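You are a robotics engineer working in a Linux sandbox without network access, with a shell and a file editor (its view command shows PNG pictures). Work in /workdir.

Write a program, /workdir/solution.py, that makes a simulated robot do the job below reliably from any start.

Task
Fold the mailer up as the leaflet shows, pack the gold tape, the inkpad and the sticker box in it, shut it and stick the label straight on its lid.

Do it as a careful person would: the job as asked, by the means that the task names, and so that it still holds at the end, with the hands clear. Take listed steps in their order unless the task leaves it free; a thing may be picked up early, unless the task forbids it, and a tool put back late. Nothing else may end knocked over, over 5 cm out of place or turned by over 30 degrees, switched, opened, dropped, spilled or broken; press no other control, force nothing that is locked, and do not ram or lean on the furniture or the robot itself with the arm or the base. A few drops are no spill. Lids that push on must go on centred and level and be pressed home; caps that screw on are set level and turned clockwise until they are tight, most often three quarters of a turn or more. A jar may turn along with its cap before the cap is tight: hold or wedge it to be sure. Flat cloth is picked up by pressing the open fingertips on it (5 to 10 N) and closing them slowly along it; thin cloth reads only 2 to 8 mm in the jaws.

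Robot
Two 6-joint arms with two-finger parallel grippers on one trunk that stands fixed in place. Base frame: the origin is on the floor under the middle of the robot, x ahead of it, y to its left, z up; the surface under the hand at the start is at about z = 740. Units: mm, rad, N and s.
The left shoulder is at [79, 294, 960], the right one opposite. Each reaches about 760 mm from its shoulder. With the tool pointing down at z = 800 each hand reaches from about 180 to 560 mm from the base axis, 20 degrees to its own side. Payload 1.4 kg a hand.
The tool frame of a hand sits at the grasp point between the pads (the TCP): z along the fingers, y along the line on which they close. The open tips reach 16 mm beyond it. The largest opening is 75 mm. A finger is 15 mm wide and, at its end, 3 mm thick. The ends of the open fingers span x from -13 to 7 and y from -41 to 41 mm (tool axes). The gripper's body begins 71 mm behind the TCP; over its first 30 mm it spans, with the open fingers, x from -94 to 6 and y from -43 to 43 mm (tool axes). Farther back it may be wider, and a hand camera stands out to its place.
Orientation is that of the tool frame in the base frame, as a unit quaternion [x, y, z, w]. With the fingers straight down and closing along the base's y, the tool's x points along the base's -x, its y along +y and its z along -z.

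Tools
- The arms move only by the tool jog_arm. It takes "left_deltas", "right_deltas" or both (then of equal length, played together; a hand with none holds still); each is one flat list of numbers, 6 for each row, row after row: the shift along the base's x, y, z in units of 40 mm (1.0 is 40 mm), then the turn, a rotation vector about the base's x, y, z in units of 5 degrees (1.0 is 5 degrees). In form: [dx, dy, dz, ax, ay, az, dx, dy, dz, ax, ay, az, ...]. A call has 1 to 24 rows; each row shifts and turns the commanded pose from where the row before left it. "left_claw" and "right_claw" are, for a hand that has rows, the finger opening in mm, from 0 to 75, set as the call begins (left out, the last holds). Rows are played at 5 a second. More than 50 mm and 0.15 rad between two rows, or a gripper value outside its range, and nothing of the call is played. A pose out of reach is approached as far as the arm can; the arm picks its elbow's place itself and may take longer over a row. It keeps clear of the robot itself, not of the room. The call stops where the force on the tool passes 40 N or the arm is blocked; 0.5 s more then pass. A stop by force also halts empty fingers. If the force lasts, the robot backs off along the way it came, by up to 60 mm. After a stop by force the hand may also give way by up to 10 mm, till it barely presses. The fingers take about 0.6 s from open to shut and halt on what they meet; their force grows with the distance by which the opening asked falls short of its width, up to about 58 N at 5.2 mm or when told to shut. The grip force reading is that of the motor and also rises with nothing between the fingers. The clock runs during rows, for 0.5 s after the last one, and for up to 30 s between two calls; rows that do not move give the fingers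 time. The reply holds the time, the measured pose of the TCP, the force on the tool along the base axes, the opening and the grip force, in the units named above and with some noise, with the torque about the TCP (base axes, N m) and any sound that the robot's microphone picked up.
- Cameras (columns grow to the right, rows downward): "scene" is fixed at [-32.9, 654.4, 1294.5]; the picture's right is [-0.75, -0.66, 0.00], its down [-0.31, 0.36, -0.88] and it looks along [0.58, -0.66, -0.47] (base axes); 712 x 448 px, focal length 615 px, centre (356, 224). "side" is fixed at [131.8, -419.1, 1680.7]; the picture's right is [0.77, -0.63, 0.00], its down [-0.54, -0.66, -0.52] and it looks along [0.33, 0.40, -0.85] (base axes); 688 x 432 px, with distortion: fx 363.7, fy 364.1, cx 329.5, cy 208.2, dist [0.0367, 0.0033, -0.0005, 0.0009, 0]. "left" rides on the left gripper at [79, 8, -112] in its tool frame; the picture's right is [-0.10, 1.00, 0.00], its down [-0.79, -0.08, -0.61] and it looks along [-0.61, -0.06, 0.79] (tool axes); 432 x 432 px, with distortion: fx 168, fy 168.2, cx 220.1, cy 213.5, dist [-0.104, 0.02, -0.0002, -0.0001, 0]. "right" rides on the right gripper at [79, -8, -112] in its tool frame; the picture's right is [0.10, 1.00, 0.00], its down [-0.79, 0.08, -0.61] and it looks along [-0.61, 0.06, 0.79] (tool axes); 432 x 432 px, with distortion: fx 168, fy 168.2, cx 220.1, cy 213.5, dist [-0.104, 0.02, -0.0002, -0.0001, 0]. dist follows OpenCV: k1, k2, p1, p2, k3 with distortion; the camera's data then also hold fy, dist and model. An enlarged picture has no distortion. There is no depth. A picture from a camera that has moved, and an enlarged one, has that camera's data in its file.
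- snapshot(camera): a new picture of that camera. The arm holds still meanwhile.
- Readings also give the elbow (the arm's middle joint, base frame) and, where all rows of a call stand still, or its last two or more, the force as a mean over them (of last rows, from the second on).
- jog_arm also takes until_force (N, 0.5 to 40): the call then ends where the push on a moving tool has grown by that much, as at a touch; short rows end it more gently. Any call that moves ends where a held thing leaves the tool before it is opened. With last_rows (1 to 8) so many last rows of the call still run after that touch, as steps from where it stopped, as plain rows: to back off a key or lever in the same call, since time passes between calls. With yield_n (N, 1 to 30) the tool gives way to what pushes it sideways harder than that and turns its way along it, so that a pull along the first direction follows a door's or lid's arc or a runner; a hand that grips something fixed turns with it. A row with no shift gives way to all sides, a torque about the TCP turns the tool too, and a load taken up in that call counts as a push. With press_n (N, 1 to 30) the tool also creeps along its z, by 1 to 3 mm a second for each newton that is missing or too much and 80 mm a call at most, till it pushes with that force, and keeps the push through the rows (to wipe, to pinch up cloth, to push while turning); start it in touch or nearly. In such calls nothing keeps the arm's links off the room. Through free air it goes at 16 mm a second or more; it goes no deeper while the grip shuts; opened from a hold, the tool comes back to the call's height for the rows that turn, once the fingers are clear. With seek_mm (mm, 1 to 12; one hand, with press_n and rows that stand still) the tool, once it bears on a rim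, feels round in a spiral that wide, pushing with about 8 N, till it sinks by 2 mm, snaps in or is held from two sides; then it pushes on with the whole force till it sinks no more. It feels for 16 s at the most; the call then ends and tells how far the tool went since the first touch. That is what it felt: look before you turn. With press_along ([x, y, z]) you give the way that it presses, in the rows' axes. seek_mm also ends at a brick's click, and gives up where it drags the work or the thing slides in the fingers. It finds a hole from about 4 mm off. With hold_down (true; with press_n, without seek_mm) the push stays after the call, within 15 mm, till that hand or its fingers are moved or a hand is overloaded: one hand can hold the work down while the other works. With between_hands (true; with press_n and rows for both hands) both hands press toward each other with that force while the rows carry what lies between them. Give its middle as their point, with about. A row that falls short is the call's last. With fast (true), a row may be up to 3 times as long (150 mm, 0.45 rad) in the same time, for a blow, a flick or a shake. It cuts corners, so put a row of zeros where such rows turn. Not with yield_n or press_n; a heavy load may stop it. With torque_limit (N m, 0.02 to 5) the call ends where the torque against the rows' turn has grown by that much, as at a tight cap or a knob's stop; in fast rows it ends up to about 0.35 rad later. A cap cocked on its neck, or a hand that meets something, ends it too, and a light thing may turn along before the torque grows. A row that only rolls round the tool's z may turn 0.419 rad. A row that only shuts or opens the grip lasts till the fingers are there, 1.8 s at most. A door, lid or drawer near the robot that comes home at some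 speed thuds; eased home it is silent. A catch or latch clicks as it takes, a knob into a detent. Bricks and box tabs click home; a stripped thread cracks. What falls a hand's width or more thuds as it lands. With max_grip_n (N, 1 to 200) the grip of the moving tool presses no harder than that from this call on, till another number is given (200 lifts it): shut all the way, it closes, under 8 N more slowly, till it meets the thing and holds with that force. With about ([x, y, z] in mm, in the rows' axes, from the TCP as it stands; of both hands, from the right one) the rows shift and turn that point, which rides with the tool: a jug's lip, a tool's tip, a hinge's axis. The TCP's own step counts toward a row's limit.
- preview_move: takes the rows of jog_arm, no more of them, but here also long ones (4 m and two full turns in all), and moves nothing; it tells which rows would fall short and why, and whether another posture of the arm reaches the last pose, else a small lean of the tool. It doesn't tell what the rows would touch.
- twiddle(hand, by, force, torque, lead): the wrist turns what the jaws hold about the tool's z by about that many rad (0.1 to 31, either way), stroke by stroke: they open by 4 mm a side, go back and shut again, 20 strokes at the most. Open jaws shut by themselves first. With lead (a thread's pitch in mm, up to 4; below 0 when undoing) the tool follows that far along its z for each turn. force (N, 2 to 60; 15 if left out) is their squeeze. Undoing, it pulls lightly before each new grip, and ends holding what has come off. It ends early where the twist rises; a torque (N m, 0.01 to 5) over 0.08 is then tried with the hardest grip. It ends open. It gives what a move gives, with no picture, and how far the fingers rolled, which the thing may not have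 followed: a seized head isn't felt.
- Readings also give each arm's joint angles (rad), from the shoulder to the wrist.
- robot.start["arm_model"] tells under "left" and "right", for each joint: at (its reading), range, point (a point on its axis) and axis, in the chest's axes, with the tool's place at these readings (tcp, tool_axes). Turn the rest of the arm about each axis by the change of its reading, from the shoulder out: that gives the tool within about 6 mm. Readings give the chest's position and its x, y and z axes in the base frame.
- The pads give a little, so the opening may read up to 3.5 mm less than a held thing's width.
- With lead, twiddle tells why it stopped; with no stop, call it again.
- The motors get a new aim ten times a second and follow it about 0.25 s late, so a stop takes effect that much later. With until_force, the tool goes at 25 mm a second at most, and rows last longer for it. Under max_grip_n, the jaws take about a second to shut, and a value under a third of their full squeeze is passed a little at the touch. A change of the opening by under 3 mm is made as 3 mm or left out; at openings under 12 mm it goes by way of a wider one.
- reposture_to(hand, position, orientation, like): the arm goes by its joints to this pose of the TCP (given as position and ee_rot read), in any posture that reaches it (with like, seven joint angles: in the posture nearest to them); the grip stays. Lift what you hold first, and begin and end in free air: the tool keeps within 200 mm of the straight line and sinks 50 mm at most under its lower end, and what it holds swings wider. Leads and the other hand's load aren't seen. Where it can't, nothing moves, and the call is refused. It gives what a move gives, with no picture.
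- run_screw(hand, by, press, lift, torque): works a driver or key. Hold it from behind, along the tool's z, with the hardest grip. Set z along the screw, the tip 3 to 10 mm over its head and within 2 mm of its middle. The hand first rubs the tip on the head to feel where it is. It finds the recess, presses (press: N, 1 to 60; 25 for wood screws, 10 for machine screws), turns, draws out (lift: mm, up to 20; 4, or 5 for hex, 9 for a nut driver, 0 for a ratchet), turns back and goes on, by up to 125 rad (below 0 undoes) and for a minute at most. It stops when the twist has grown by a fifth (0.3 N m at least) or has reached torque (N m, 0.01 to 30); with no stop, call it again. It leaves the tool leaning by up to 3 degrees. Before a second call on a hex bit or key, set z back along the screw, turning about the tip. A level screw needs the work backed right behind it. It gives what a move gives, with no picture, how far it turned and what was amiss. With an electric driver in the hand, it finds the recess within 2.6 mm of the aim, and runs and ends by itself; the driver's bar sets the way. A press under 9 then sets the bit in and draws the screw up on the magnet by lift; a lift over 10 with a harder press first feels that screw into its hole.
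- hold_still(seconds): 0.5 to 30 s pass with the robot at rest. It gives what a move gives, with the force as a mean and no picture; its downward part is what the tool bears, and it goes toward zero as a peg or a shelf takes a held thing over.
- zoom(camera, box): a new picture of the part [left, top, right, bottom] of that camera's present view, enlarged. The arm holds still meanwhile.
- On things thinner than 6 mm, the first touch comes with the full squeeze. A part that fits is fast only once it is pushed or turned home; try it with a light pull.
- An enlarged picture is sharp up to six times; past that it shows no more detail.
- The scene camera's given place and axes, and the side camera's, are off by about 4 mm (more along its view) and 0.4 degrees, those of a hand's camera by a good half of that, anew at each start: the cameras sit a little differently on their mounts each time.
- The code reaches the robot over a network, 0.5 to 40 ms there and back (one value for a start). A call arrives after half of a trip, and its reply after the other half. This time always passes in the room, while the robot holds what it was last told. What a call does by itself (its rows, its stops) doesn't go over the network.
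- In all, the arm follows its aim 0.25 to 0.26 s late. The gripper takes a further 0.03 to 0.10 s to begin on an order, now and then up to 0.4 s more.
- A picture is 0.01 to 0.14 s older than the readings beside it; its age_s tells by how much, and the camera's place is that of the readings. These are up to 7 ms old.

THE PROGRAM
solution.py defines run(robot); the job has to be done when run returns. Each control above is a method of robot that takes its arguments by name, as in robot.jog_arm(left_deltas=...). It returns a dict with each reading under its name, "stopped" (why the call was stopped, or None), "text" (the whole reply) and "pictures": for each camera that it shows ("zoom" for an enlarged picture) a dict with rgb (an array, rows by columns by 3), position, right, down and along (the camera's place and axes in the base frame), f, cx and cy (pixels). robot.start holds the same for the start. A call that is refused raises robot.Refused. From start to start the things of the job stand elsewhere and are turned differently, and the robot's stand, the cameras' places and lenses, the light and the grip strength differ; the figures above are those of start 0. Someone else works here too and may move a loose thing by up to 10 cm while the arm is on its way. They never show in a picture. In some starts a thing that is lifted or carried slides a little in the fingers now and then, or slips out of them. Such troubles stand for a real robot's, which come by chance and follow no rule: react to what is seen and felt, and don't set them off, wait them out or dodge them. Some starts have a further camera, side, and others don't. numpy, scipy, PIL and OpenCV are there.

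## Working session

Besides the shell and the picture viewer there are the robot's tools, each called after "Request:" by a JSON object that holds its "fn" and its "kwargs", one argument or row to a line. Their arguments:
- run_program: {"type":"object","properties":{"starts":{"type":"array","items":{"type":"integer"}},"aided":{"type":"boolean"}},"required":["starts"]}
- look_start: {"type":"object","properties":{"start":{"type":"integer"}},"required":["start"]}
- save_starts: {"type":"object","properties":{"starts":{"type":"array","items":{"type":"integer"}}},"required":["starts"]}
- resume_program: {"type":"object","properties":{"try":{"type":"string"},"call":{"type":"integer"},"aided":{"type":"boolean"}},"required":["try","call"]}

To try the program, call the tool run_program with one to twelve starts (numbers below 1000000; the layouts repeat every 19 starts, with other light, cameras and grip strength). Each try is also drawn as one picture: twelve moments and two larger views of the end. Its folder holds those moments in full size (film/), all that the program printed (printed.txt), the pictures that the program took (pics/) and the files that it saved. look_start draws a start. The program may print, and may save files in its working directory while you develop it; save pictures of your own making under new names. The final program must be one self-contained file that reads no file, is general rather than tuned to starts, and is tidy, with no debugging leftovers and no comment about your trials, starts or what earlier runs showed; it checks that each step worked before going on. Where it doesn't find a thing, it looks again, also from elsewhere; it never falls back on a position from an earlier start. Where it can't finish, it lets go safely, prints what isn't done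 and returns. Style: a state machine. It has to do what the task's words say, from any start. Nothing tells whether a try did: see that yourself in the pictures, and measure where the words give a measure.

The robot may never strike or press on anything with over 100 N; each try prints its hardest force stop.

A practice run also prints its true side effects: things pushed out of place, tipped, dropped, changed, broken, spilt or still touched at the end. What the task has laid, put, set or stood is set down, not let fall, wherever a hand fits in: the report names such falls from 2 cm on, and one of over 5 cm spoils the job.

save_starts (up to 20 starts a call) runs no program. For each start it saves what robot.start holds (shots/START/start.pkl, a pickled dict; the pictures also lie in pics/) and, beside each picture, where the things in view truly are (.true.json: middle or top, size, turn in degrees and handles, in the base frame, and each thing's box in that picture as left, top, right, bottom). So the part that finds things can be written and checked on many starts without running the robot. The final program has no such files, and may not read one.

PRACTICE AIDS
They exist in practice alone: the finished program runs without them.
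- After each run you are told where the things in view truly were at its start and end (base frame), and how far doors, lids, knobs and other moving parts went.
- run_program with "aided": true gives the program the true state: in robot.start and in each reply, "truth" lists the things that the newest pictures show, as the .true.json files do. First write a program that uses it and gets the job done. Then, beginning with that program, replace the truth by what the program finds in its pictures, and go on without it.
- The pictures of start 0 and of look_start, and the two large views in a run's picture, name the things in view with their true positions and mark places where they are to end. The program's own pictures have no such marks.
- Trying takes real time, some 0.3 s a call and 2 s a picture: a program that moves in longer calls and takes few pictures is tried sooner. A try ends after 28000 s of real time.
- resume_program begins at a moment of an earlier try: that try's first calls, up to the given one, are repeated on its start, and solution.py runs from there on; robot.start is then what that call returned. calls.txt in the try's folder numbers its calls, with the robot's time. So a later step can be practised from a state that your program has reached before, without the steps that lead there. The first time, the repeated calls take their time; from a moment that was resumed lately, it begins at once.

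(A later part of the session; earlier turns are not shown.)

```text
start 43: the program ran to its end; ended at 1139 s after 614 calls; force stops 0; side effects: none; picture: runs/094_start43/film.png
truly, at the start (base frame, mm): mailer middle [455.0, 77.0, 753.0], turned -89.0 degrees; gold tape middle [689.0, 394.0, 760.0], turned -66.0 degrees; mailer inside top [459.0, 77.0, 755.0], turned -89.0 degrees; inkpad middle [517.0, 363.0, 760.0], turned -118.0 degrees; sticker box middle [715.0, 229.0, 759.0], turned -28.0 degrees; label middle [563.0, -212.0, 827.0], turned -89.0 degrees; mailer right front ear middle [381.0, -34.0, 753.0], turned to -0.0 degrees (shut 90.0, open 0.0); mailer front wall middle [379.0, 76.0, 753.0], turned to 0.0 degrees (shut 90.0, open 0.0); mailer right outer wall middle [457.0, -40.0, 753.0], turned to 0.0 degrees (shut 90.0, open 0.0); mailer right wall top middle [457.0, -68.0, 753.0], turned to -0.0 degrees (shut 90.0, open 0.0); mailer right inner wall middle [458.0, -96.0, 753.0], turned to -0.0 degrees (shut 90.0, open 0.0); mailer left front ear middle [378.0, 186.0, 753.0], turned to -0.0 degrees (shut 90.0, open 0.0); mailer left inner wall middle [453.0, 250.0, 753.0], turned to -0.0 degrees (shut 90.0, open 0.0); mailer left wall top middle [454.0, 222.0, 753.0], turned to -0.0 degrees (shut 90.0, open 0.0); mailer left outer wall middle [454.0, 193.0, 753.0], turned to 0.0 degrees (shut 90.0, open 0.0); mailer right back ear middle [532.0, -32.0, 753.0], turned to 0.0 degrees (shut 90.0, open 0.0)
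truly, at the end (base frame, mm): mailer middle [441.0, 21.0, 753.0], turned -105.0 degrees; gold tape middle [436.0, 8.0, 763.0], turned 179.0 degrees; mailer inside top [445.0, 20.0, 755.0], turned -105.0 degrees; inkpad middle [448.0, 56.0, 763.0], turned 166.0 degrees; sticker box middle [419.0, -32.0, 763.0], turned -113.0 degrees; label middle [563.0, -212.0, 827.0], turned -89.0 degrees; mailer right wall top middle [419.0, -64.0, 805.0], turned to 89.4 degrees (shut 90.0, open 0.0); mailer right lid wing middle [418.0, -56.0, 795.0], turned to 88.5 degrees (shut 90.0, open 0.0); mailer right front ear middle [390.0, -56.0, 778.0], turned to 89.4 degrees (shut 90.0, open 0.0); mailer right outer wall middle [418.0, -67.0, 779.0], turned to 89.4 degrees (shut 90.0, open 0.0); mailer left wall top middle [463.0, 106.0, 804.0], turned to 92.1 degrees (shut 90.0, open 0.0); mailer right inner wall middle [419.0, -60.0, 780.0], turned to 89.8 degrees (shut 90.0, open 0.0); mailer left front ear middle [435.0, 113.0, 778.0], turned to 89.4 degrees (shut 90.0, open 0.0); mailer left lid wing middle [459.0, 99.0, 795.0], turned to 88.3 degrees (shut 90.0, open 0.0); mailer right back ear middle [447.0, -71.0, 777.0], turned to 89.4 degrees (shut 90.0, open 0.0); mailer left outer wall middle [464.0, 109.0, 779.0], turned to 89.4 degrees (shut 90.0, open 0.0)
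truly, parts that move: mailer right front ear turns from 90 (shut) to 0 (open) degrees: -0 at the start, -24.5 to 144.7 on the way, 89.4 at the end; mailer front wall turns from 90 (shut) to 0 (open) degrees: 0 at the start, 0 to 145 on the way, 90 at the end; mailer right outer wall turns from 90 (shut) to 0 (open) degrees: 0 at the start, 0 to 90.5 on the way, 89.4 at the end; mailer right wall top turns from 90 (shut) to 0 (open) degrees: -0 at the start, -0 to 98.7 on the way, 89.4 at the end; mailer right inner wall turns from 90 (shut) to 0 (open) degrees: -0 at the start, -0 to 110.4 on the way, 89.8 at the end; mailer left front ear turns from 90 (shut) to 0 (open) degrees: -0 at the start, -24.5 to 148.1 on the way, 89.4 at the end; mailer left inner wall turns from 90 (shut) to 0 (open) degrees: -0 at the start, -0 to 110.3 on the way, 87.1 at the end; mailer left wall top turns from 90 (shut) to 0 (open) degrees: -0 at the start, -0 to 98.5 on the way, 92.1 at the end
lid: the crease of the lid stays at 81 degrees
place box: the right hand has no room for this
place box: the right hand has no room for this
place box: the right hand has no room for this
place box: the right hand has no room for this
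Not done: place box, flap, lid, peel label, stick label

start 46: the program ran to its end; ended at 599 s after 303 calls; force stops 0; side effects: none; picture: runs/094_start46/film.png
truly, at the start (base frame, mm): mailer middle [315.0, 128.0, 753.0], turned -90.0 degrees; gold tape middle [540.0, 476.0, 760.0], turned 146.0 degrees; mailer inside top [319.0, 128.0, 755.0], turned -90.0 degrees; inkpad middle [412.0, 494.0, 760.0], turned -84.0 degrees; sticker box middle [542.0, 311.0, 760.0], turned -161.0 degrees; label middle [420.0, -161.0, 827.0], turned -90.0 degrees; mailer right front ear middle [240.0, 18.0, 753.0], turned to -0.0 degrees (shut 90.0, open 0.0); mailer right outer wall middle [315.0, 12.0, 753.0], turned to 0.0 degrees (shut 90.0, open 0.0); mailer right wall top middle [315.0, -17.0, 753.0], turned to -0.0 degrees (shut 90.0, open 0.0); mailer right inner wall middle [315.0, -45.0, 753.0], turned to -0.0 degrees (shut 90.0, open 0.0); mailer right back ear middle [391.0, 19.0, 753.0], turned to 0.0 degrees (shut 90.0, open 0.0); mailer front wall middle [238.0, 128.0, 753.0], turned to 0.0 degrees (shut 90.0, open 0.0); mailer left inner wall middle [314.0, 302.0, 753.0], turned to -0.0 degrees (shut 90.0, open 0.0); mailer left wall top middle [314.0, 274.0, 753.0], turned to -0.0 degrees (shut 90.0, open 0.0); mailer back wall middle [392.0, 129.0, 753.0], turned to -0.0 degrees (shut 90.0, open 0.0); mailer left outer wall middle [314.0, 245.0, 753.0], turned to 0.0 degrees (shut 90.0, open 0.0)
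truly, at the end (base frame, mm): mailer middle [310.0, 115.0, 753.0], turned -98.0 degrees; gold tape middle [540.0, 476.0, 760.0], turned 146.0 degrees; mailer inside top [314.0, 115.0, 755.0], turned -98.0 degrees; inkpad middle [412.0, 493.0, 760.0], turned -84.0 degrees; sticker box middle [542.0, 311.0, 760.0], turned -161.0 degrees; label middle [420.0, -162.0, 827.0], turned -90.0 degrees; mailer left inner wall middle [334.0, 287.0, 754.0], turned to -0.0 degrees (shut 90.0, open 0.0); mailer left lid wing middle [391.0, 203.0, 854.0], turned to 1.5 degrees (shut 90.0, open 0.0); mailer right front ear middle [230.0, 16.0, 773.0], turned to -0.0 degrees (shut 90.0, open 0.0); mailer left front ear middle [260.0, 233.0, 773.0], turned to -0.0 degrees (shut 90.0, open 0.0); mailer right inner wall middle [287.0, -56.0, 754.0], turned to -0.0 degrees (shut 90.0, open 0.0); mailer right lid wing middle [365.0, 9.0, 854.0], turned to 0.1 degrees (shut 90.0, open 0.0); mailer left wall top middle [330.0, 259.0, 754.0], turned to 0.2 degrees (shut 90.0, open 0.0); mailer right wall top middle [291.0, -29.0, 754.0], turned to -0.0 degrees (shut 90.0, open 0.0); mailer left outer wall middle [326.0, 231.0, 754.0], turned to 0.6 degrees (shut 90.0, open 0.0); mailer right outer wall middle [294.0, 0.0, 753.0], turned to 0.0 degrees (shut 90.0, open 0.0)
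truly, parts that move: mailer right front ear turns from 90 (shut) to 0 (open) degrees: -0 at the start, -0 to -0 on the way, -0 at the end; mailer right outer wall turns from 90 (shut) to 0 (open) degrees: 0 at the start, 0 to 2.2 on the way, 0 at the end; mailer right wall top turns from 90 (shut) to 0 (open) degrees: -0 at the start, -0 to -0 on the way, -0 at the end; mailer right inner wall turns from 90 (shut) to 0 (open) degrees: -0 at the start, -0 to -0 on the way, -0 at the end; mailer right back ear turns from 90 (shut) to 0 (open) degrees: 0 at the start, -4.3 to 0 on the way, -1.4 at the end; mailer front wall turns from 90 (shut) to 0 (open) degrees: 0 at the start, -0.1 to 117.5 on the way, 54.1 at the end; mailer left inner wall turns from 90 (shut) to 0 (open) degrees: -0 at the start, -0 to -0 on the way, -0 at the end; mailer left wall top turns from 90 (shut) to 0 (open) degrees: -0 at the start, -0 to 0.2 on the way, 0.2 at the end
raise walls: the card's edge slips off the finger
left ears: the left hand has no room for this
left ears: the left hand has no room for this
left ears: the left hand has no room for this
left ears: the left hand has no room for this
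Not done: left ears, left wall, left tab, right ears, right wall, right tab, turn box, first good, second good, third good, left wing, right wing, place box, flap, lid, peel label, stick label

start 47: the program ran to its end; ended at 935 s after 556 calls; force stops 0; side effects: none; picture: runs/094_start47/film.png
truly, at the start (base frame, mm): mailer middle [350.0, -62.0, 753.0], turned -8.0 degrees; gold tape middle [512.0, 183.0, 760.0], turned -1.0 degrees; mailer inside top [351.0, -58.0, 755.0], turned -8.0 degrees; inkpad middle [256.0, 300.0, 760.0], turned 60.0 degrees; sticker box middle [516.0, 295.0, 760.0], turned 148.0 degrees; label middle [355.0, -280.0, 827.0], turned -92.0 degrees; mailer left outer wall middle [235.0, -45.0, 753.0], turned to 0.0 degrees (shut 90.0, open 0.0); mailer left front ear middle [231.0, -121.0, 753.0], turned to -0.0 degrees (shut 90.0, open 0.0); mailer left wall top middle [206.0, -41.0, 753.0], turned to -0.0 degrees (shut 90.0, open 0.0); mailer left lid wing middle [275.0, 104.0, 753.0], turned to 0.0 degrees (shut 90.0, open 0.0); mailer left inner wall middle [179.0, -37.0, 753.0], turned to -0.0 degrees (shut 90.0, open 0.0); mailer tuck flap middle [382.0, 160.0, 753.0], turned to -0.0 degrees (shut 90.0, open 0.0); mailer left back ear middle [252.0, 29.0, 753.0], turned to 0.0 degrees (shut 90.0, open 0.0); mailer front wall middle [339.0, -138.0, 753.0], turned to 0.0 degrees (shut 90.0, open 0.0); mailer lid middle [372.0, 89.0, 753.0], turned to -0.0 degrees (shut 90.0, open 0.0); blue project board middle [336.0, 11.0, 746.0], turned -92.0 degrees
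truly, at the end (base frame, mm): mailer middle [382.0, 117.0, 753.0], turned -78.0 degrees; gold tape middle [545.0, 206.0, 755.0], turned 17.0 degrees; mailer inside top [386.0, 118.0, 755.0], turned -78.0 degrees; inkpad middle [256.0, 300.0, 760.0], turned 60.0 degrees; sticker box middle [516.0, 295.0, 760.0], turned 148.0 degrees; label middle [355.0, -280.0, 827.0], turned -92.0 degrees; mailer right lid wing middle [454.0, 33.0, 855.0], turned to 0.1 degrees (shut 90.0, open 0.0); mailer left lid wing middle [412.0, 224.0, 855.0], turned to 1.4 degrees (shut 90.0, open 0.0); mailer right wall top middle [401.0, 32.0, 804.0], turned to 91.8 degrees (shut 90.0, open 0.0); mailer left wall top middle [364.0, 203.0, 804.0], turned to 91.2 degrees (shut 90.0, open 0.0); mailer right front ear middle [373.0, 26.0, 777.0], turned to 89.4 degrees (shut 90.0, open 0.0); mailer left front ear middle [336.0, 197.0, 777.0], turned to 89.4 degrees (shut 90.0, open 0.0); mailer right outer wall middle [402.0, 28.0, 779.0], turned to 89.4 degrees (shut 90.0, open 0.0); mailer left outer wall middle [363.0, 206.0, 779.0], turned to 89.4 degrees (shut 90.0, open 0.0); mailer right inner wall middle [400.0, 35.0, 780.0], turned to 87.4 degrees (shut 90.0, open 0.0); mailer left inner wall middle [365.0, 199.0, 780.0], turned to 88.0 degrees (shut 90.0, open 0.0)
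truly, parts that move: mailer left outer wall turns from 90 (shut) to 0 (open) degrees: 0 at the start, 0 to 90.5 on the way, 89.4 at the end; mailer left front ear turns from 90 (shut) to 0 (open) degrees: -0 at the start, -11.7 to 150 on the way, 89.4 at the end; mailer left wall top turns from 90 (shut) to 0 (open) degrees: -0 at the start, -0 to 99.1 on the way, 91.2 at the end; mailer left lid wing turns from 90 (shut) to 0 (open) degrees: 0 at the start, 0 to 2.3 on the way, 1.4 at the end; mailer left inner wall turns from 90 (shut) to 0 (open) degrees: -0 at the start, -0 to 111.8 on the way, 88 at the end; mailer tuck flap turns from 90 (shut) to 0 (open) degrees: -0 at the start, -0 to -0 on the way, 0 at the end; mailer left back ear turns from 90 (shut) to 0 (open) degrees: 0 at the start, -23.7 to 138.4 on the way, 89.4 at the end; mailer front wall turns from 90 (shut) to 0 (open) degrees: 0 at the start, 0 to 140.2 on the way, 90.6 at the end
turn box: the gold tape is not in sight
turn box: the gold tape is not in sight
turn box: the gold tape is not in sight
turn box: the gold tape is not in sight
Not done: turn box, first good, second good, third good, left wing, right wing, place box, flap, lid, peel label, stick label

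start 48: the program ran to its end; ended at 1204 s after 662 calls; force stops 0; side effects: none; picture: runs/094_start48/film.png
truly, at the start (base frame, mm): mailer middle [409.0, 106.0, 753.0], turned 176.0 degrees; gold tape middle [365.0, 300.0, 760.0], turned 92.0 degrees; mailer inside top [409.0, 102.0, 755.0], turned 176.0 degrees; inkpad middle [575.0, 373.0, 760.0], turned -93.0 degrees; sticker box middle [515.0, 427.0, 760.0], turned -103.0 degrees; label middle [407.0, -240.0, 827.0], turned -92.0 degrees; mailer right lid wing middle [300.0, -39.0, 753.0], turned to 0.0 degrees (shut 90.0, open 0.0); mailer right back ear middle [294.0, 39.0, 753.0], turned to 0.0 degrees (shut 90.0, open 0.0); mailer lid middle [398.0, -46.0, 753.0], turned to -0.0 degrees (shut 90.0, open 0.0); mailer right wall top middle [264.0, 117.0, 753.0], turned to -0.0 degrees (shut 90.0, open 0.0); mailer right outer wall middle [293.0, 115.0, 753.0], turned to 0.0 degrees (shut 90.0, open 0.0); mailer right inner wall middle [236.0, 119.0, 753.0], turned to -0.0 degrees (shut 90.0, open 0.0); mailer back wall middle [403.0, 29.0, 753.0], turned to -0.0 degrees (shut 90.0, open 0.0); blue project board middle [386.0, 51.0, 746.0], turned -92.0 degrees; mailer tuck flap middle [392.0, -117.0, 753.0], turned to -0.0 degrees (shut 90.0, open 0.0); mailer right front ear middle [306.0, 190.0, 753.0], turned to -0.0 degrees (shut 90.0, open 0.0)
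truly, at the end (base frame, mm): mailer middle [376.0, 174.0, 753.0], turned -90.0 degrees; gold tape middle [365.0, 300.0, 760.0], turned 92.0 degrees; mailer inside top [380.0, 174.0, 755.0], turned -90.0 degrees; inkpad middle [575.0, 372.0, 760.0], turned -93.0 degrees; sticker box middle [515.0, 427.0, 760.0], turned -103.0 degrees; label middle [407.0, -240.0, 827.0], turned -92.0 degrees; mailer right inner wall middle [376.0, 6.0, 771.0], turned to -0.2 degrees (shut 90.0, open 0.0); mailer left lid wing middle [425.0, 271.0, 855.0], turned to 1.3 degrees (shut 90.0, open 0.0); mailer right lid wing middle [426.0, 76.0, 855.0], turned to 0.1 degrees (shut 90.0, open 0.0); mailer left wall top middle [376.0, 261.0, 804.0], turned to 92.7 degrees (shut 90.0, open 0.0); mailer right front ear middle [315.0, 66.0, 778.0], turned to -25.4 degrees (shut 90.0, open 0.0); mailer right wall top middle [376.0, 29.0, 756.0], turned to 33.4 degrees (shut 90.0, open 0.0); mailer left front ear middle [347.0, 261.0, 777.0], turned to 89.4 degrees (shut 90.0, open 0.0); mailer left outer wall middle [376.0, 265.0, 779.0], turned to 89.5 degrees (shut 90.0, open 0.0); mailer left inner wall middle [376.0, 258.0, 779.0], turned to 86.5 degrees (shut 90.0, open 0.0); mailer right outer wall middle [376.0, 57.0, 754.0], turned to 0.4 degrees (shut 90.0, open 0.0)
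truly, parts that move: mailer right lid wing turns from 90 (shut) to 0 (open) degrees: 0 at the start, 0 to 0.1 on the way, 0.1 at the end; mailer right back ear turns from 90 (shut) to 0 (open) degrees: 0 at the start, -27.8 to 139.9 on the way, -5.3 at the end; mailer lid turns from 90 (shut) to 0 (open) degrees: -0 at the start, -4.5 to 6.8 on the way, 0.4 at the end; mailer right wall top turns from 90 (shut) to 0 (open) degrees: -0 at the start, -0.1 to 33.4 on the way, 33.4 at the end; mailer right outer wall turns from 90 (shut) to 0 (open) degrees: 0 at the start, 0 to 4.3 on the way, 0.4 at the end; mailer right inner wall turns from 90 (shut) to 0 (open) degrees: -0 at the start, -0.6 to 5.2 on the way, -0.2 at the end; mailer back wall turns from 90 (shut) to 0 (open) degrees: -0 at the start, -0 to 147.8 on the way, 90.6 at the end; mailer tuck flap turns from 90 (shut) to 0 (open) degrees: -0 at the start, -0 to -0 on the way, 0 at the end
right tab: the inner wall does not go down
right tab: the inner wall does not go down
right tab: the inner wall does not go down
right tab: the inner wall does not go down
Not done: right tab, turn box, first good, second good, third good, left wing, right wing, place box, flap, lid, peel label, stick label

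start 49: the program ran to its end; ended at 2236 s after 758 calls; force stops 0; side effects: none; picture: runs/094_start49/film.png
truly, at the start (base frame, mm): mailer middle [323.0, -12.0, 753.0], turned -87.0 degrees; gold tape middle [335.0, 349.0, 760.0], turned 71.0 degrees; mailer inside top [327.0, -12.0, 755.0], turned -87.0 degrees; inkpad middle [561.0, 263.0, 760.0], turned -34.0 degrees; sticker box middle [480.0, 362.0, 760.0], turned 172.0 degrees; label middle [444.0, -295.0, 827.0], turned -87.0 degrees; mailer front wall middle [247.0, -16.0, 753.0], turned to 0.0 degrees (shut 90.0, open 0.0); mailer right front ear middle [254.0, -126.0, 753.0], turned to -0.0 degrees (shut 90.0, open 0.0); mailer right outer wall middle [330.0, -128.0, 753.0], turned to 0.0 degrees (shut 90.0, open 0.0); mailer right wall top middle [332.0, -157.0, 753.0], turned to -0.0 degrees (shut 90.0, open 0.0); mailer back wall middle [400.0, -7.0, 753.0], turned to -0.0 degrees (shut 90.0, open 0.0); mailer left front ear middle [241.0, 93.0, 753.0], turned to -0.0 degrees (shut 90.0, open 0.0); blue project board middle [396.0, -8.0, 746.0], turned -87.0 degrees; mailer left outer wall middle [317.0, 104.0, 753.0], turned to 0.0 degrees (shut 90.0, open 0.0); mailer right back ear middle [405.0, -117.0, 753.0], turned to 0.0 degrees (shut 90.0, open 0.0); mailer right inner wall middle [333.0, -185.0, 753.0], turned to -0.0 degrees (shut 90.0, open 0.0)
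truly, at the end (base frame, mm): mailer middle [391.0, 1.0, 753.0], turned -88.0 degrees; gold tape middle [335.0, 349.0, 760.0], turned 71.0 degrees; mailer inside top [395.0, 1.0, 755.0], turned -88.0 degrees; inkpad middle [561.0, 263.0, 760.0], turned -34.0 degrees; sticker box middle [480.0, 362.0, 760.0], turned 172.0 degrees; label middle [444.0, -296.0, 827.0], turned -87.0 degrees; mailer left inner wall middle [385.0, 174.0, 754.0], turned to 0.0 degrees (shut 90.0, open 0.0); mailer right inner wall middle [398.0, -172.0, 754.0], turned to 0.0 degrees (shut 90.0, open 0.0); mailer left wall top middle [386.0, 147.0, 754.0], turned to -0.0 degrees (shut 90.0, open 0.0); mailer right wall top middle [397.0, -144.0, 754.0], turned to -0.0 degrees (shut 90.0, open 0.0); mailer left front ear middle [314.0, 108.0, 764.0], turned to -0.0 degrees (shut 90.0, open 0.0); mailer right front ear middle [322.0, -111.0, 764.0], turned to 0.5 degrees (shut 90.0, open 0.0); mailer left outer wall middle [387.0, 118.0, 754.0], turned to 0.0 degrees (shut 90.0, open 0.0); mailer right outer wall middle [396.0, -115.0, 753.0], turned to 0.0 degrees (shut 90.0, open 0.0); mailer right back ear middle [467.0, -106.0, 767.0], turned to 0.0 degrees (shut 90.0, open 0.0); mailer left back ear middle [459.0, 113.0, 767.0], turned to -0.9 degrees (shut 90.0, open 0.0)
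truly, parts that move: mailer front wall turns from 90 (shut) to 0 (open) degrees: 0 at the start, 0 to 55.4 on the way, 25.1 at the end; mailer right front ear turns from 90 (shut) to 0 (open) degrees: -0 at the start, -0 to 0.5 on the way, 0.5 at the end; mailer right outer wall turns from 90 (shut) to 0 (open) degrees: 0 at the start, 0 to 2.6 on the way, 0 at the end; mailer right wall top turns from 90 (shut) to 0 (open) degrees: -0 at the start, -0 to -0 on the way, -0 at the end; mailer back wall turns from 90 (shut) to 0 (open) degrees: -0 at the start, -0 to 77.4 on the way, 34 at the end; mailer left front ear turns from 90 (shut) to 0 (open) degrees: -0 at the start, -0 to -0 on the way, -0 at the end; mailer left outer wall turns from 90 (shut) to 0 (open) degrees: 0 at the start, 0 to 2.3 on the way, 0 at the end; mailer right back ear turns from 90 (shut) to 0 (open) degrees: 0 at the start, 0 to 0 on the way, 0 at the end
raise walls: the card is not in the jaws
raise walls: the card is not in the jaws
arrange: the blank does not come into place
arrange: the blank does not come into place
arrange: the blank does not come into place

start 50: the program ran to its end; ended at 1282 s after 717 calls; force stops 0; side effects: none; picture: runs/094_start50/film.png
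truly, at the start (base frame, mm): mailer middle [298.0, 86.0, 753.0], turned -80.0 degrees; gold tape middle [523.0, 436.0, 760.0], turned 12.0 degrees; mailer inside top [302.0, 87.0, 755.0], turned -80.0 degrees; inkpad middle [418.0, 355.0, 760.0], turned -14.0 degrees; sticker box middle [348.0, 364.0, 760.0], turned -39.0 degrees; label middle [371.0, -214.0, 827.0], turned -93.0 degrees; mailer right front ear middle [244.0, -35.0, 753.0], turned to -0.0 degrees (shut 90.0, open 0.0); mailer right outer wall middle [319.0, -29.0, 753.0], turned to 0.0 degrees (shut 90.0, open 0.0); mailer front wall middle [223.0, 72.0, 753.0], turned to 0.0 degrees (shut 90.0, open 0.0); mailer right wall top middle [324.0, -57.0, 753.0], turned to -0.0 degrees (shut 90.0, open 0.0); blue project board middle [355.0, 77.0, 746.0], turned -93.0 degrees; mailer right inner wall middle [329.0, -85.0, 753.0], turned to -0.0 degrees (shut 90.0, open 0.0); mailer right back ear middle [392.0, -8.0, 753.0], turned to 0.0 degrees (shut 90.0, open 0.0); mailer back wall middle [374.0, 100.0, 753.0], turned to -0.0 degrees (shut 90.0, open 0.0); mailer left front ear middle [204.0, 180.0, 753.0], turned to -0.0 degrees (shut 90.0, open 0.0); mailer left outer wall middle [278.0, 201.0, 753.0], turned to 0.0 degrees (shut 90.0, open 0.0)
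truly, at the end (base frame, mm): mailer middle [444.0, 81.0, 753.0], turned -86.0 degrees; gold tape middle [441.0, 80.0, 763.0], turned -73.0 degrees; mailer inside top [448.0, 81.0, 755.0], turned -86.0 degrees; inkpad middle [437.0, 118.0, 763.0], turned -86.0 degrees; sticker box middle [446.0, 31.0, 763.0], turned -86.0 degrees; label middle [441.0, 84.0, 804.0], turned -87.0 degrees; label feeder middle [426.0, -218.0, 789.0], turned -93.0 degrees; mailer left wall top middle [438.0, 169.0, 804.0], turned to 91.5 degrees (shut 90.0, open 0.0); mailer right wall top middle [450.0, -6.0, 805.0], turned to 89.7 degrees (shut 90.0, open 0.0); mailer left front ear middle [408.0, 166.0, 778.0], turned to 89.4 degrees (shut 90.0, open 0.0); mailer right front ear middle [421.0, -8.0, 778.0], turned to 89.4 degrees (shut 90.0, open 0.0); mailer left outer wall middle [437.0, 172.0, 779.0], turned to 89.4 degrees (shut 90.0, open 0.0); mailer right outer wall middle [450.0, -10.0, 779.0], turned to 89.4 degrees (shut 90.0, open 0.0); mailer left lid wing middle [439.0, 161.0, 784.0], turned to 89.0 degrees (shut 90.0, open 0.0); mailer left inner wall middle [438.0, 165.0, 780.0], turned to 87.6 degrees (shut 90.0, open 0.0); mailer right inner wall middle [450.0, -3.0, 780.0], turned to 89.5 degrees (shut 90.0, open 0.0)
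truly, parts that move: mailer right front ear turns from 90 (shut) to 0 (open) degrees: -0 at the start, -17.3 to 144 on the way, 89.4 at the end; mailer right outer wall turns from 90 (shut) to 0 (open) degrees: 0 at the start, 0 to 90.5 on the way, 89.4 at the end; mailer front wall turns from 90 (shut) to 0 (open) degrees: 0 at the start, 0 to 142.3 on the way, 89.3 at the end; mailer right wall top turns from 90 (shut) to 0 (open) degrees: -0 at the start, -1.5 to 99.9 on the way, 89.7 at the end; mailer right inner wall turns from 90 (shut) to 0 (open) degrees: -0 at the start, -1.5 to 109.9 on the way, 89.5 at the end; mailer right back ear turns from 90 (shut) to 0 (open) degrees: 0 at the start, -22.3 to 144.5 on the way, 89.4 at the end; mailer back wall turns from 90 (shut) to 0 (open) degrees: -0 at the start, -0 to 145.9 on the way, 91.2 at the end; mailer left front ear turns from 90 (shut) to 0 (open) degrees: -0 at the start, -17.3 to 151.4 on the way, 89.4 at the end
arrange: a move was out of reach
lid: the crease of the flap stays at 91 degrees

start 51: the program ran to its end; ended at 763 s after 451 calls; force stops 0; side effects: none; picture: runs/094_start51/film.png
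truly, at the start (base frame, mm): mailer middle [470.0, 29.0, 753.0], turned -89.0 degrees; gold tape middle [732.0, 160.0, 758.0], turned 5.0 degrees; mailer inside top [474.0, 29.0, 755.0], turned -89.0 degrees; inkpad middle [580.0, 321.0, 760.0], turned 25.0 degrees; sticker box middle [504.0, 361.0, 760.0], turned -125.0 degrees; label middle [578.0, -259.0, 827.0], turned -89.0 degrees; mailer right front ear middle [396.0, -82.0, 753.0], turned to -0.0 degrees (shut 90.0, open 0.0); mailer front wall middle [393.0, 28.0, 753.0], turned to 0.0 degrees (shut 90.0, open 0.0); mailer right outer wall middle [472.0, -87.0, 753.0], turned to 0.0 degrees (shut 90.0, open 0.0); mailer right wall top middle [472.0, -116.0, 753.0], turned to -0.0 degrees (shut 90.0, open 0.0); mailer left front ear middle [393.0, 138.0, 753.0], turned to -0.0 degrees (shut 90.0, open 0.0); mailer right inner wall middle [472.0, -144.0, 753.0], turned to -0.0 degrees (shut 90.0, open 0.0); mailer left outer wall middle [468.0, 146.0, 753.0], turned to 0.0 degrees (shut 90.0, open 0.0); mailer right back ear middle [547.0, -79.0, 753.0], turned to 0.0 degrees (shut 90.0, open 0.0); mailer back wall middle [547.0, 30.0, 753.0], turned to -0.0 degrees (shut 90.0, open 0.0); blue project board middle [543.0, 30.0, 746.0], turned -89.0 degrees
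truly, at the end (base frame, mm): mailer middle [435.0, 59.0, 753.0], turned -88.0 degrees; gold tape middle [734.0, 159.0, 757.0], turned 5.0 degrees; mailer inside top [439.0, 59.0, 755.0], turned -88.0 degrees; inkpad middle [580.0, 321.0, 760.0], turned 25.0 degrees; sticker box middle [505.0, 361.0, 760.0], turned -125.0 degrees; label middle [578.0, -259.0, 827.0], turned -89.0 degrees; mailer left lid wing middle [479.0, 159.0, 855.0], turned to 1.4 degrees (shut 90.0, open 0.0); mailer right lid wing middle [486.0, -37.0, 855.0], turned to 0.4 degrees (shut 90.0, open 0.0); mailer left wall top middle [431.0, 147.0, 805.0], turned to 90.2 degrees (shut 90.0, open 0.0); mailer right wall top middle [438.0, -29.0, 805.0], turned to 89.8 degrees (shut 90.0, open 0.0); mailer left front ear middle [402.0, 146.0, 777.0], turned to 89.4 degrees (shut 90.0, open 0.0); mailer right front ear middle [409.0, -30.0, 777.0], turned to 89.4 degrees (shut 90.0, open 0.0); mailer left outer wall middle [431.0, 150.0, 779.0], turned to 89.4 degrees (shut 90.0, open 0.0); mailer right outer wall middle [438.0, -32.0, 779.0], turned to 89.4 degrees (shut 90.0, open 0.0); mailer left inner wall middle [431.0, 143.0, 780.0], turned to 89.0 degrees (shut 90.0, open 0.0); mailer right inner wall middle [438.0, -25.0, 780.0], turned to 89.4 degrees (shut 90.0, open 0.0)
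truly, parts that move: mailer right front ear turns from 90 (shut) to 0 (open) degrees: -0 at the start, -17.8 to 154.4 on the way, 89.4 at the end; mailer front wall turns from 90 (shut) to 0 (open) degrees: 0 at the start, 0 to 142.5 on the way, 90.6 at the end; mailer right outer wall turns from 90 (shut) to 0 (open) degrees: 0 at the start, -0.7 to 90.5 on the way, 89.4 at the end; mailer right wall top turns from 90 (shut) to 0 (open) degrees: -0 at the start, -0 to 99.8 on the way, 89.8 at the end; mailer left front ear turns from 90 (shut) to 0 (open) degrees: -0 at the start, -17.8 to 150.6 on the way, 89.4 at the end; mailer right inner wall turns from 90 (shut) to 0 (open) degrees: -0 at the start, -0 to 109.1 on the way, 89.4 at the end; mailer left outer wall turns from 90 (shut) to 0 (open) degrees: 0 at the start, 0 to 90.5 on the way, 89.4 at the end; mailer right back ear turns from 90 (shut) to 0 (open) degrees: 0 at the start, -29.8 to 140.2 on the way, 89.4 at the end
turn box: the gold tape is not in sight
turn box: the gold tape is not in sight
turn box: the gold tape is not in sight
turn box: the gold tape is not in sight
Not done: turn box, first good, second good, third good, left wing, right wing, place box, flap, lid, peel label, stick label

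start 53: the program ran to its end; ended at 329 s after 173 calls; force stops 0; side effects: none; picture: runs/094_start53/film.png
truly, at the start (base frame, mm): mailer middle [318.0, 72.0, 753.0], turned -90.0 degrees; gold tape middle [471.0, 294.0, 760.0], turned 102.0 degrees; mailer inside top [322.0, 72.0, 755.0], turned -90.0 degrees; inkpad middle [396.0, 290.0, 760.0], turned -26.0 degrees; sticker box middle [547.0, 406.0, 760.0], turned -28.0 degrees; label middle [421.0, -219.0, 827.0], turned -90.0 degrees; mailer right front ear middle [242.0, -38.0, 753.0], turned to -0.0 degrees (shut 90.0, open 0.0); mailer right outer wall middle [318.0, -45.0, 753.0], turned to 0.0 degrees (shut 90.0, open 0.0); mailer left inner wall middle [319.0, 245.0, 753.0], turned to -0.0 degrees (shut 90.0, open 0.0); mailer right wall top middle [318.0, -74.0, 753.0], turned to -0.0 degrees (shut 90.0, open 0.0); mailer right inner wall middle [318.0, -102.0, 753.0], turned to -0.0 degrees (shut 90.0, open 0.0); mailer left wall top middle [319.0, 217.0, 753.0], turned to -0.0 degrees (shut 90.0, open 0.0); mailer front wall middle [241.0, 72.0, 753.0], turned to 0.0 degrees (shut 90.0, open 0.0); mailer left outer wall middle [318.0, 188.0, 753.0], turned to 0.0 degrees (shut 90.0, open 0.0); mailer left back ear middle [394.0, 181.0, 753.0], turned to 0.0 degrees (shut 90.0, open 0.0); mailer right back ear middle [393.0, -38.0, 753.0], turned to 0.0 degrees (shut 90.0, open 0.0)
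truly, at the end (base frame, mm): mailer middle [320.0, 60.0, 753.0], turned -93.0 degrees; gold tape middle [471.0, 294.0, 760.0], turned 102.0 degrees; mailer inside top [324.0, 60.0, 755.0], turned -93.0 degrees; inkpad middle [396.0, 291.0, 760.0], turned -26.0 degrees; sticker box middle [547.0, 406.0, 760.0], turned -28.0 degrees; label middle [421.0, -219.0, 827.0], turned -90.0 degrees; mailer right inner wall middle [311.0, -113.0, 753.0], turned to 0.0 degrees (shut 90.0, open 0.0); mailer left inner wall middle [329.0, 233.0, 753.0], turned to -0.0 degrees (shut 90.0, open 0.0); mailer right wall top middle [312.0, -85.0, 753.0], turned to 0.0 degrees (shut 90.0, open 0.0); mailer left wall top middle [327.0, 205.0, 753.0], turned to -0.0 degrees (shut 90.0, open 0.0); mailer left front ear middle [250.0, 174.0, 753.0], turned to 0.0 degrees (shut 90.0, open 0.0); mailer right front ear middle [239.0, -45.0, 753.0], turned to 0.0 degrees (shut 90.0, open 0.0); mailer right outer wall middle [314.0, -56.0, 753.0], turned to 0.0 degrees (shut 90.0, open 0.0); mailer left outer wall middle [326.0, 177.0, 753.0], turned to 0.0 degrees (shut 90.0, open 0.0); mailer right back ear middle [390.0, -53.0, 754.0], turned to 0.0 degrees (shut 90.0, open 0.0); mailer left back ear middle [401.0, 166.0, 754.0], turned to 0.0 degrees (shut 90.0, open 0.0)
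truly, parts that move: mailer right front ear turns from 90 (shut) to 0 (open) degrees: -0 at the start, -0 to -0 on the way, 0 at the end; mailer right outer wall turns from 90 (shut) to 0 (open) degrees: 0 at the start, 0 to 0 on the way, 0 at the end; mailer left inner wall turns from 90 (shut) to 0 (open) degrees: -0 at the start, -0 to -0 on the way, -0 at the end; mailer right wall top turns from 90 (shut) to 0 (open) degrees: -0 at the start, -0 to -0 on the way, 0 at the end; mailer right inner wall turns from 90 (shut) to 0 (open) degrees: -0 at the start, -0 to -0 on the way, 0 at the end; mailer left wall top turns from 90 (shut) to 0 (open) degrees: -0 at the start, -0 to -0 on the way, -0 at the end; mailer front wall turns from 90 (shut) to 0 (open) degrees: 0 at the start, 0 to 0 on the way, -0 at the end; mailer left outer wall turns from 90 (shut) to 0 (open) degrees: 0 at the start, 0 to 0 on the way, 0 at the end
raise walls: a move was out of reach
raise walls: a move was out of reach
raise walls: a move was out of reach
raise walls: a move was out of reach
Not done: raise walls, front wall, back wall, left ears, left wall, left tab, right ears, right wall, right tab, turn box, first good, second good, third good, left wing, right wing, place box, flap, lid, peel label, stick label

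start 55: the program ran to its end; ended at 1465 s after 885 calls; force stops 1, the hardest at 40 N; side effects: none; picture: runs/094_start55/film.png
truly, at the start (base frame, mm): mailer middle [526.0, 42.0, 753.0], turned 28.0 degrees; gold tape middle [524.0, 313.0, 760.0], turned -77.0 degrees; mailer inside top [524.0, 46.0, 755.0], turned 28.0 degrees; inkpad middle [445.0, 373.0, 760.0], turned 92.0 degrees; sticker box middle [674.0, 437.0, 760.0], turned 155.0 degrees; label middle [559.0, -169.0, 827.0], turned -88.0 degrees; letter b peg middle [628.0, -463.0, 764.0], turned -180.0 degrees; letter o peg middle [628.0, -505.0, 764.0], turned -90.0 degrees; mailer tuck flap middle [420.0, 239.0, 753.0], turned to -0.0 degrees (shut 90.0, open 0.0); letter m peg middle [628.0, -547.0, 764.0], turned -90.0 degrees; mailer left front ear middle [465.0, -77.0, 753.0], turned to -0.0 degrees (shut 90.0, open 0.0); mailer left inner wall middle [373.0, -40.0, 753.0], turned to -0.0 degrees (shut 90.0, open 0.0); letter e peg middle [670.0, -442.0, 764.0], turned 0.0 degrees; label feeder middle [614.0, -167.0, 789.0], turned -88.0 degrees; letter v peg middle [670.0, -484.0, 764.0], turned 0.0 degrees; mailer left wall top middle [398.0, -27.0, 753.0], turned to -0.0 degrees (shut 90.0, open 0.0)
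truly, at the end (base frame, mm): mailer middle [410.0, 26.0, 753.0], turned -93.0 degrees; gold tape middle [408.0, 28.0, 763.0], turned -137.0 degrees; mailer inside top [414.0, 26.0, 755.0], turned -93.0 degrees; inkpad middle [411.0, 70.0, 763.0], turned -3.0 degrees; sticker box middle [406.0, -20.0, 763.0], turned 86.0 degrees; label middle [408.0, 28.0, 804.0], turned -93.0 degrees; mailer left wall top middle [415.0, 113.0, 804.0], turned to 92.0 degrees (shut 90.0, open 0.0); mailer right wall top middle [405.0, -62.0, 805.0], turned to 89.5 degrees (shut 90.0, open 0.0); mailer left front ear middle [386.0, 115.0, 778.0], turned to 89.4 degrees (shut 90.0, open 0.0); mailer left outer wall middle [415.0, 117.0, 779.0], turned to 89.4 degrees (shut 90.0, open 0.0); mailer right front ear middle [375.0, -60.0, 778.0], turned to 89.4 degrees (shut 90.0, open 0.0); mailer left lid wing middle [415.0, 105.0, 784.0], turned to 88.7 degrees (shut 90.0, open 0.0); mailer left inner wall middle [415.0, 110.0, 780.0], turned to 87.2 degrees (shut 90.0, open 0.0); mailer right outer wall middle [404.0, -65.0, 779.0], turned to 89.4 degrees (shut 90.0, open 0.0); mailer right lid wing middle [406.0, -54.0, 784.0], turned to 88.7 degrees (shut 90.0, open 0.0); mailer right inner wall middle [405.0, -58.0, 780.0], turned to 89.7 degrees (shut 90.0, open 0.0)
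truly, parts that move: mailer tuck flap turns from 90 (shut) to 0 (open) degrees: -0 at the start, -1.2 to 128.4 on the way, 88 at the end; mailer left front ear turns from 90 (shut) to 0 (open) degrees: -0 at the start, -16 to 151.2 on the way, 89.4 at the end; mailer left inner wall turns from 90 (shut) to 0 (open) degrees: -0 at the start, -0 to 109.5 on the way, 87.2 at the end; mailer left wall top turns from 90 (shut) to 0 (open) degrees: -0 at the start, -0 to 98.6 on the way, 92 at the end; mailer lid turns from 90 (shut) to 0 (open) degrees: -0 at the start, -7.3 to 91.5 on the way, 91.4 at the end; mailer left lid wing turns from 90 (shut) to 0 (open) degrees: 0 at the start, 0 to 148.4 on the way, 88.7 at the end; mailer back wall turns from 90 (shut) to 0 (open) degrees: -0 at the start, -0 to 146.5 on the way, 91.2 at the end; mailer right lid wing turns from 90 (shut) to 0 (open) degrees: 0 at the start, -0.6 to 146.4 on the way, 88.7 at the end
arrange: the blank does not come into place
```

```bash
cd /workdir; wc -l src/*; ls tools exp | tr '\n' ' '; ls runs | tail -30 | tr '\n' ' '
```

```text
   146 src/a_base.py
   338 src/b_arm.py
   106 src/c_card.py
   435 src/d_sight.py
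    74 src/dev.py
   269 src/e_room.py
   252 src/f_skill.py
   181 src/g_bench.py
   416 src/h_job.py
   413 src/i_finish.py
    76 src/j_main.py
  2706 total
exp: an1.py an10.py an2.py an3.py an4.py an5.py an6.py an7.py an8.py an9.py cal.py col.py common.py e1.py e2.py e3.py e30.py feas.py fig.py fing.py goods.py kin.py prev.py prim.py rect.py tape.py vis0.py  tools: build.py dry.py drys.sh ed.py env.py geo.py last.sh lay.py lay2.py mont.py ov.py pics.sh stance.py 089_start1 089_start10 089_start16 089_start23 089_start3 089_start31 089_start5 090_start5 091_start16 092_start1 092_start11 092_start14 092_start18 092_start3 092_start4 092_start6 092_start7 093_start11 094_start38 094_start40 094_start42 094_start43 094_start46 094_start47 094_start48 094_start49 094_start50 094_start51 094_start53 094_start55 
```

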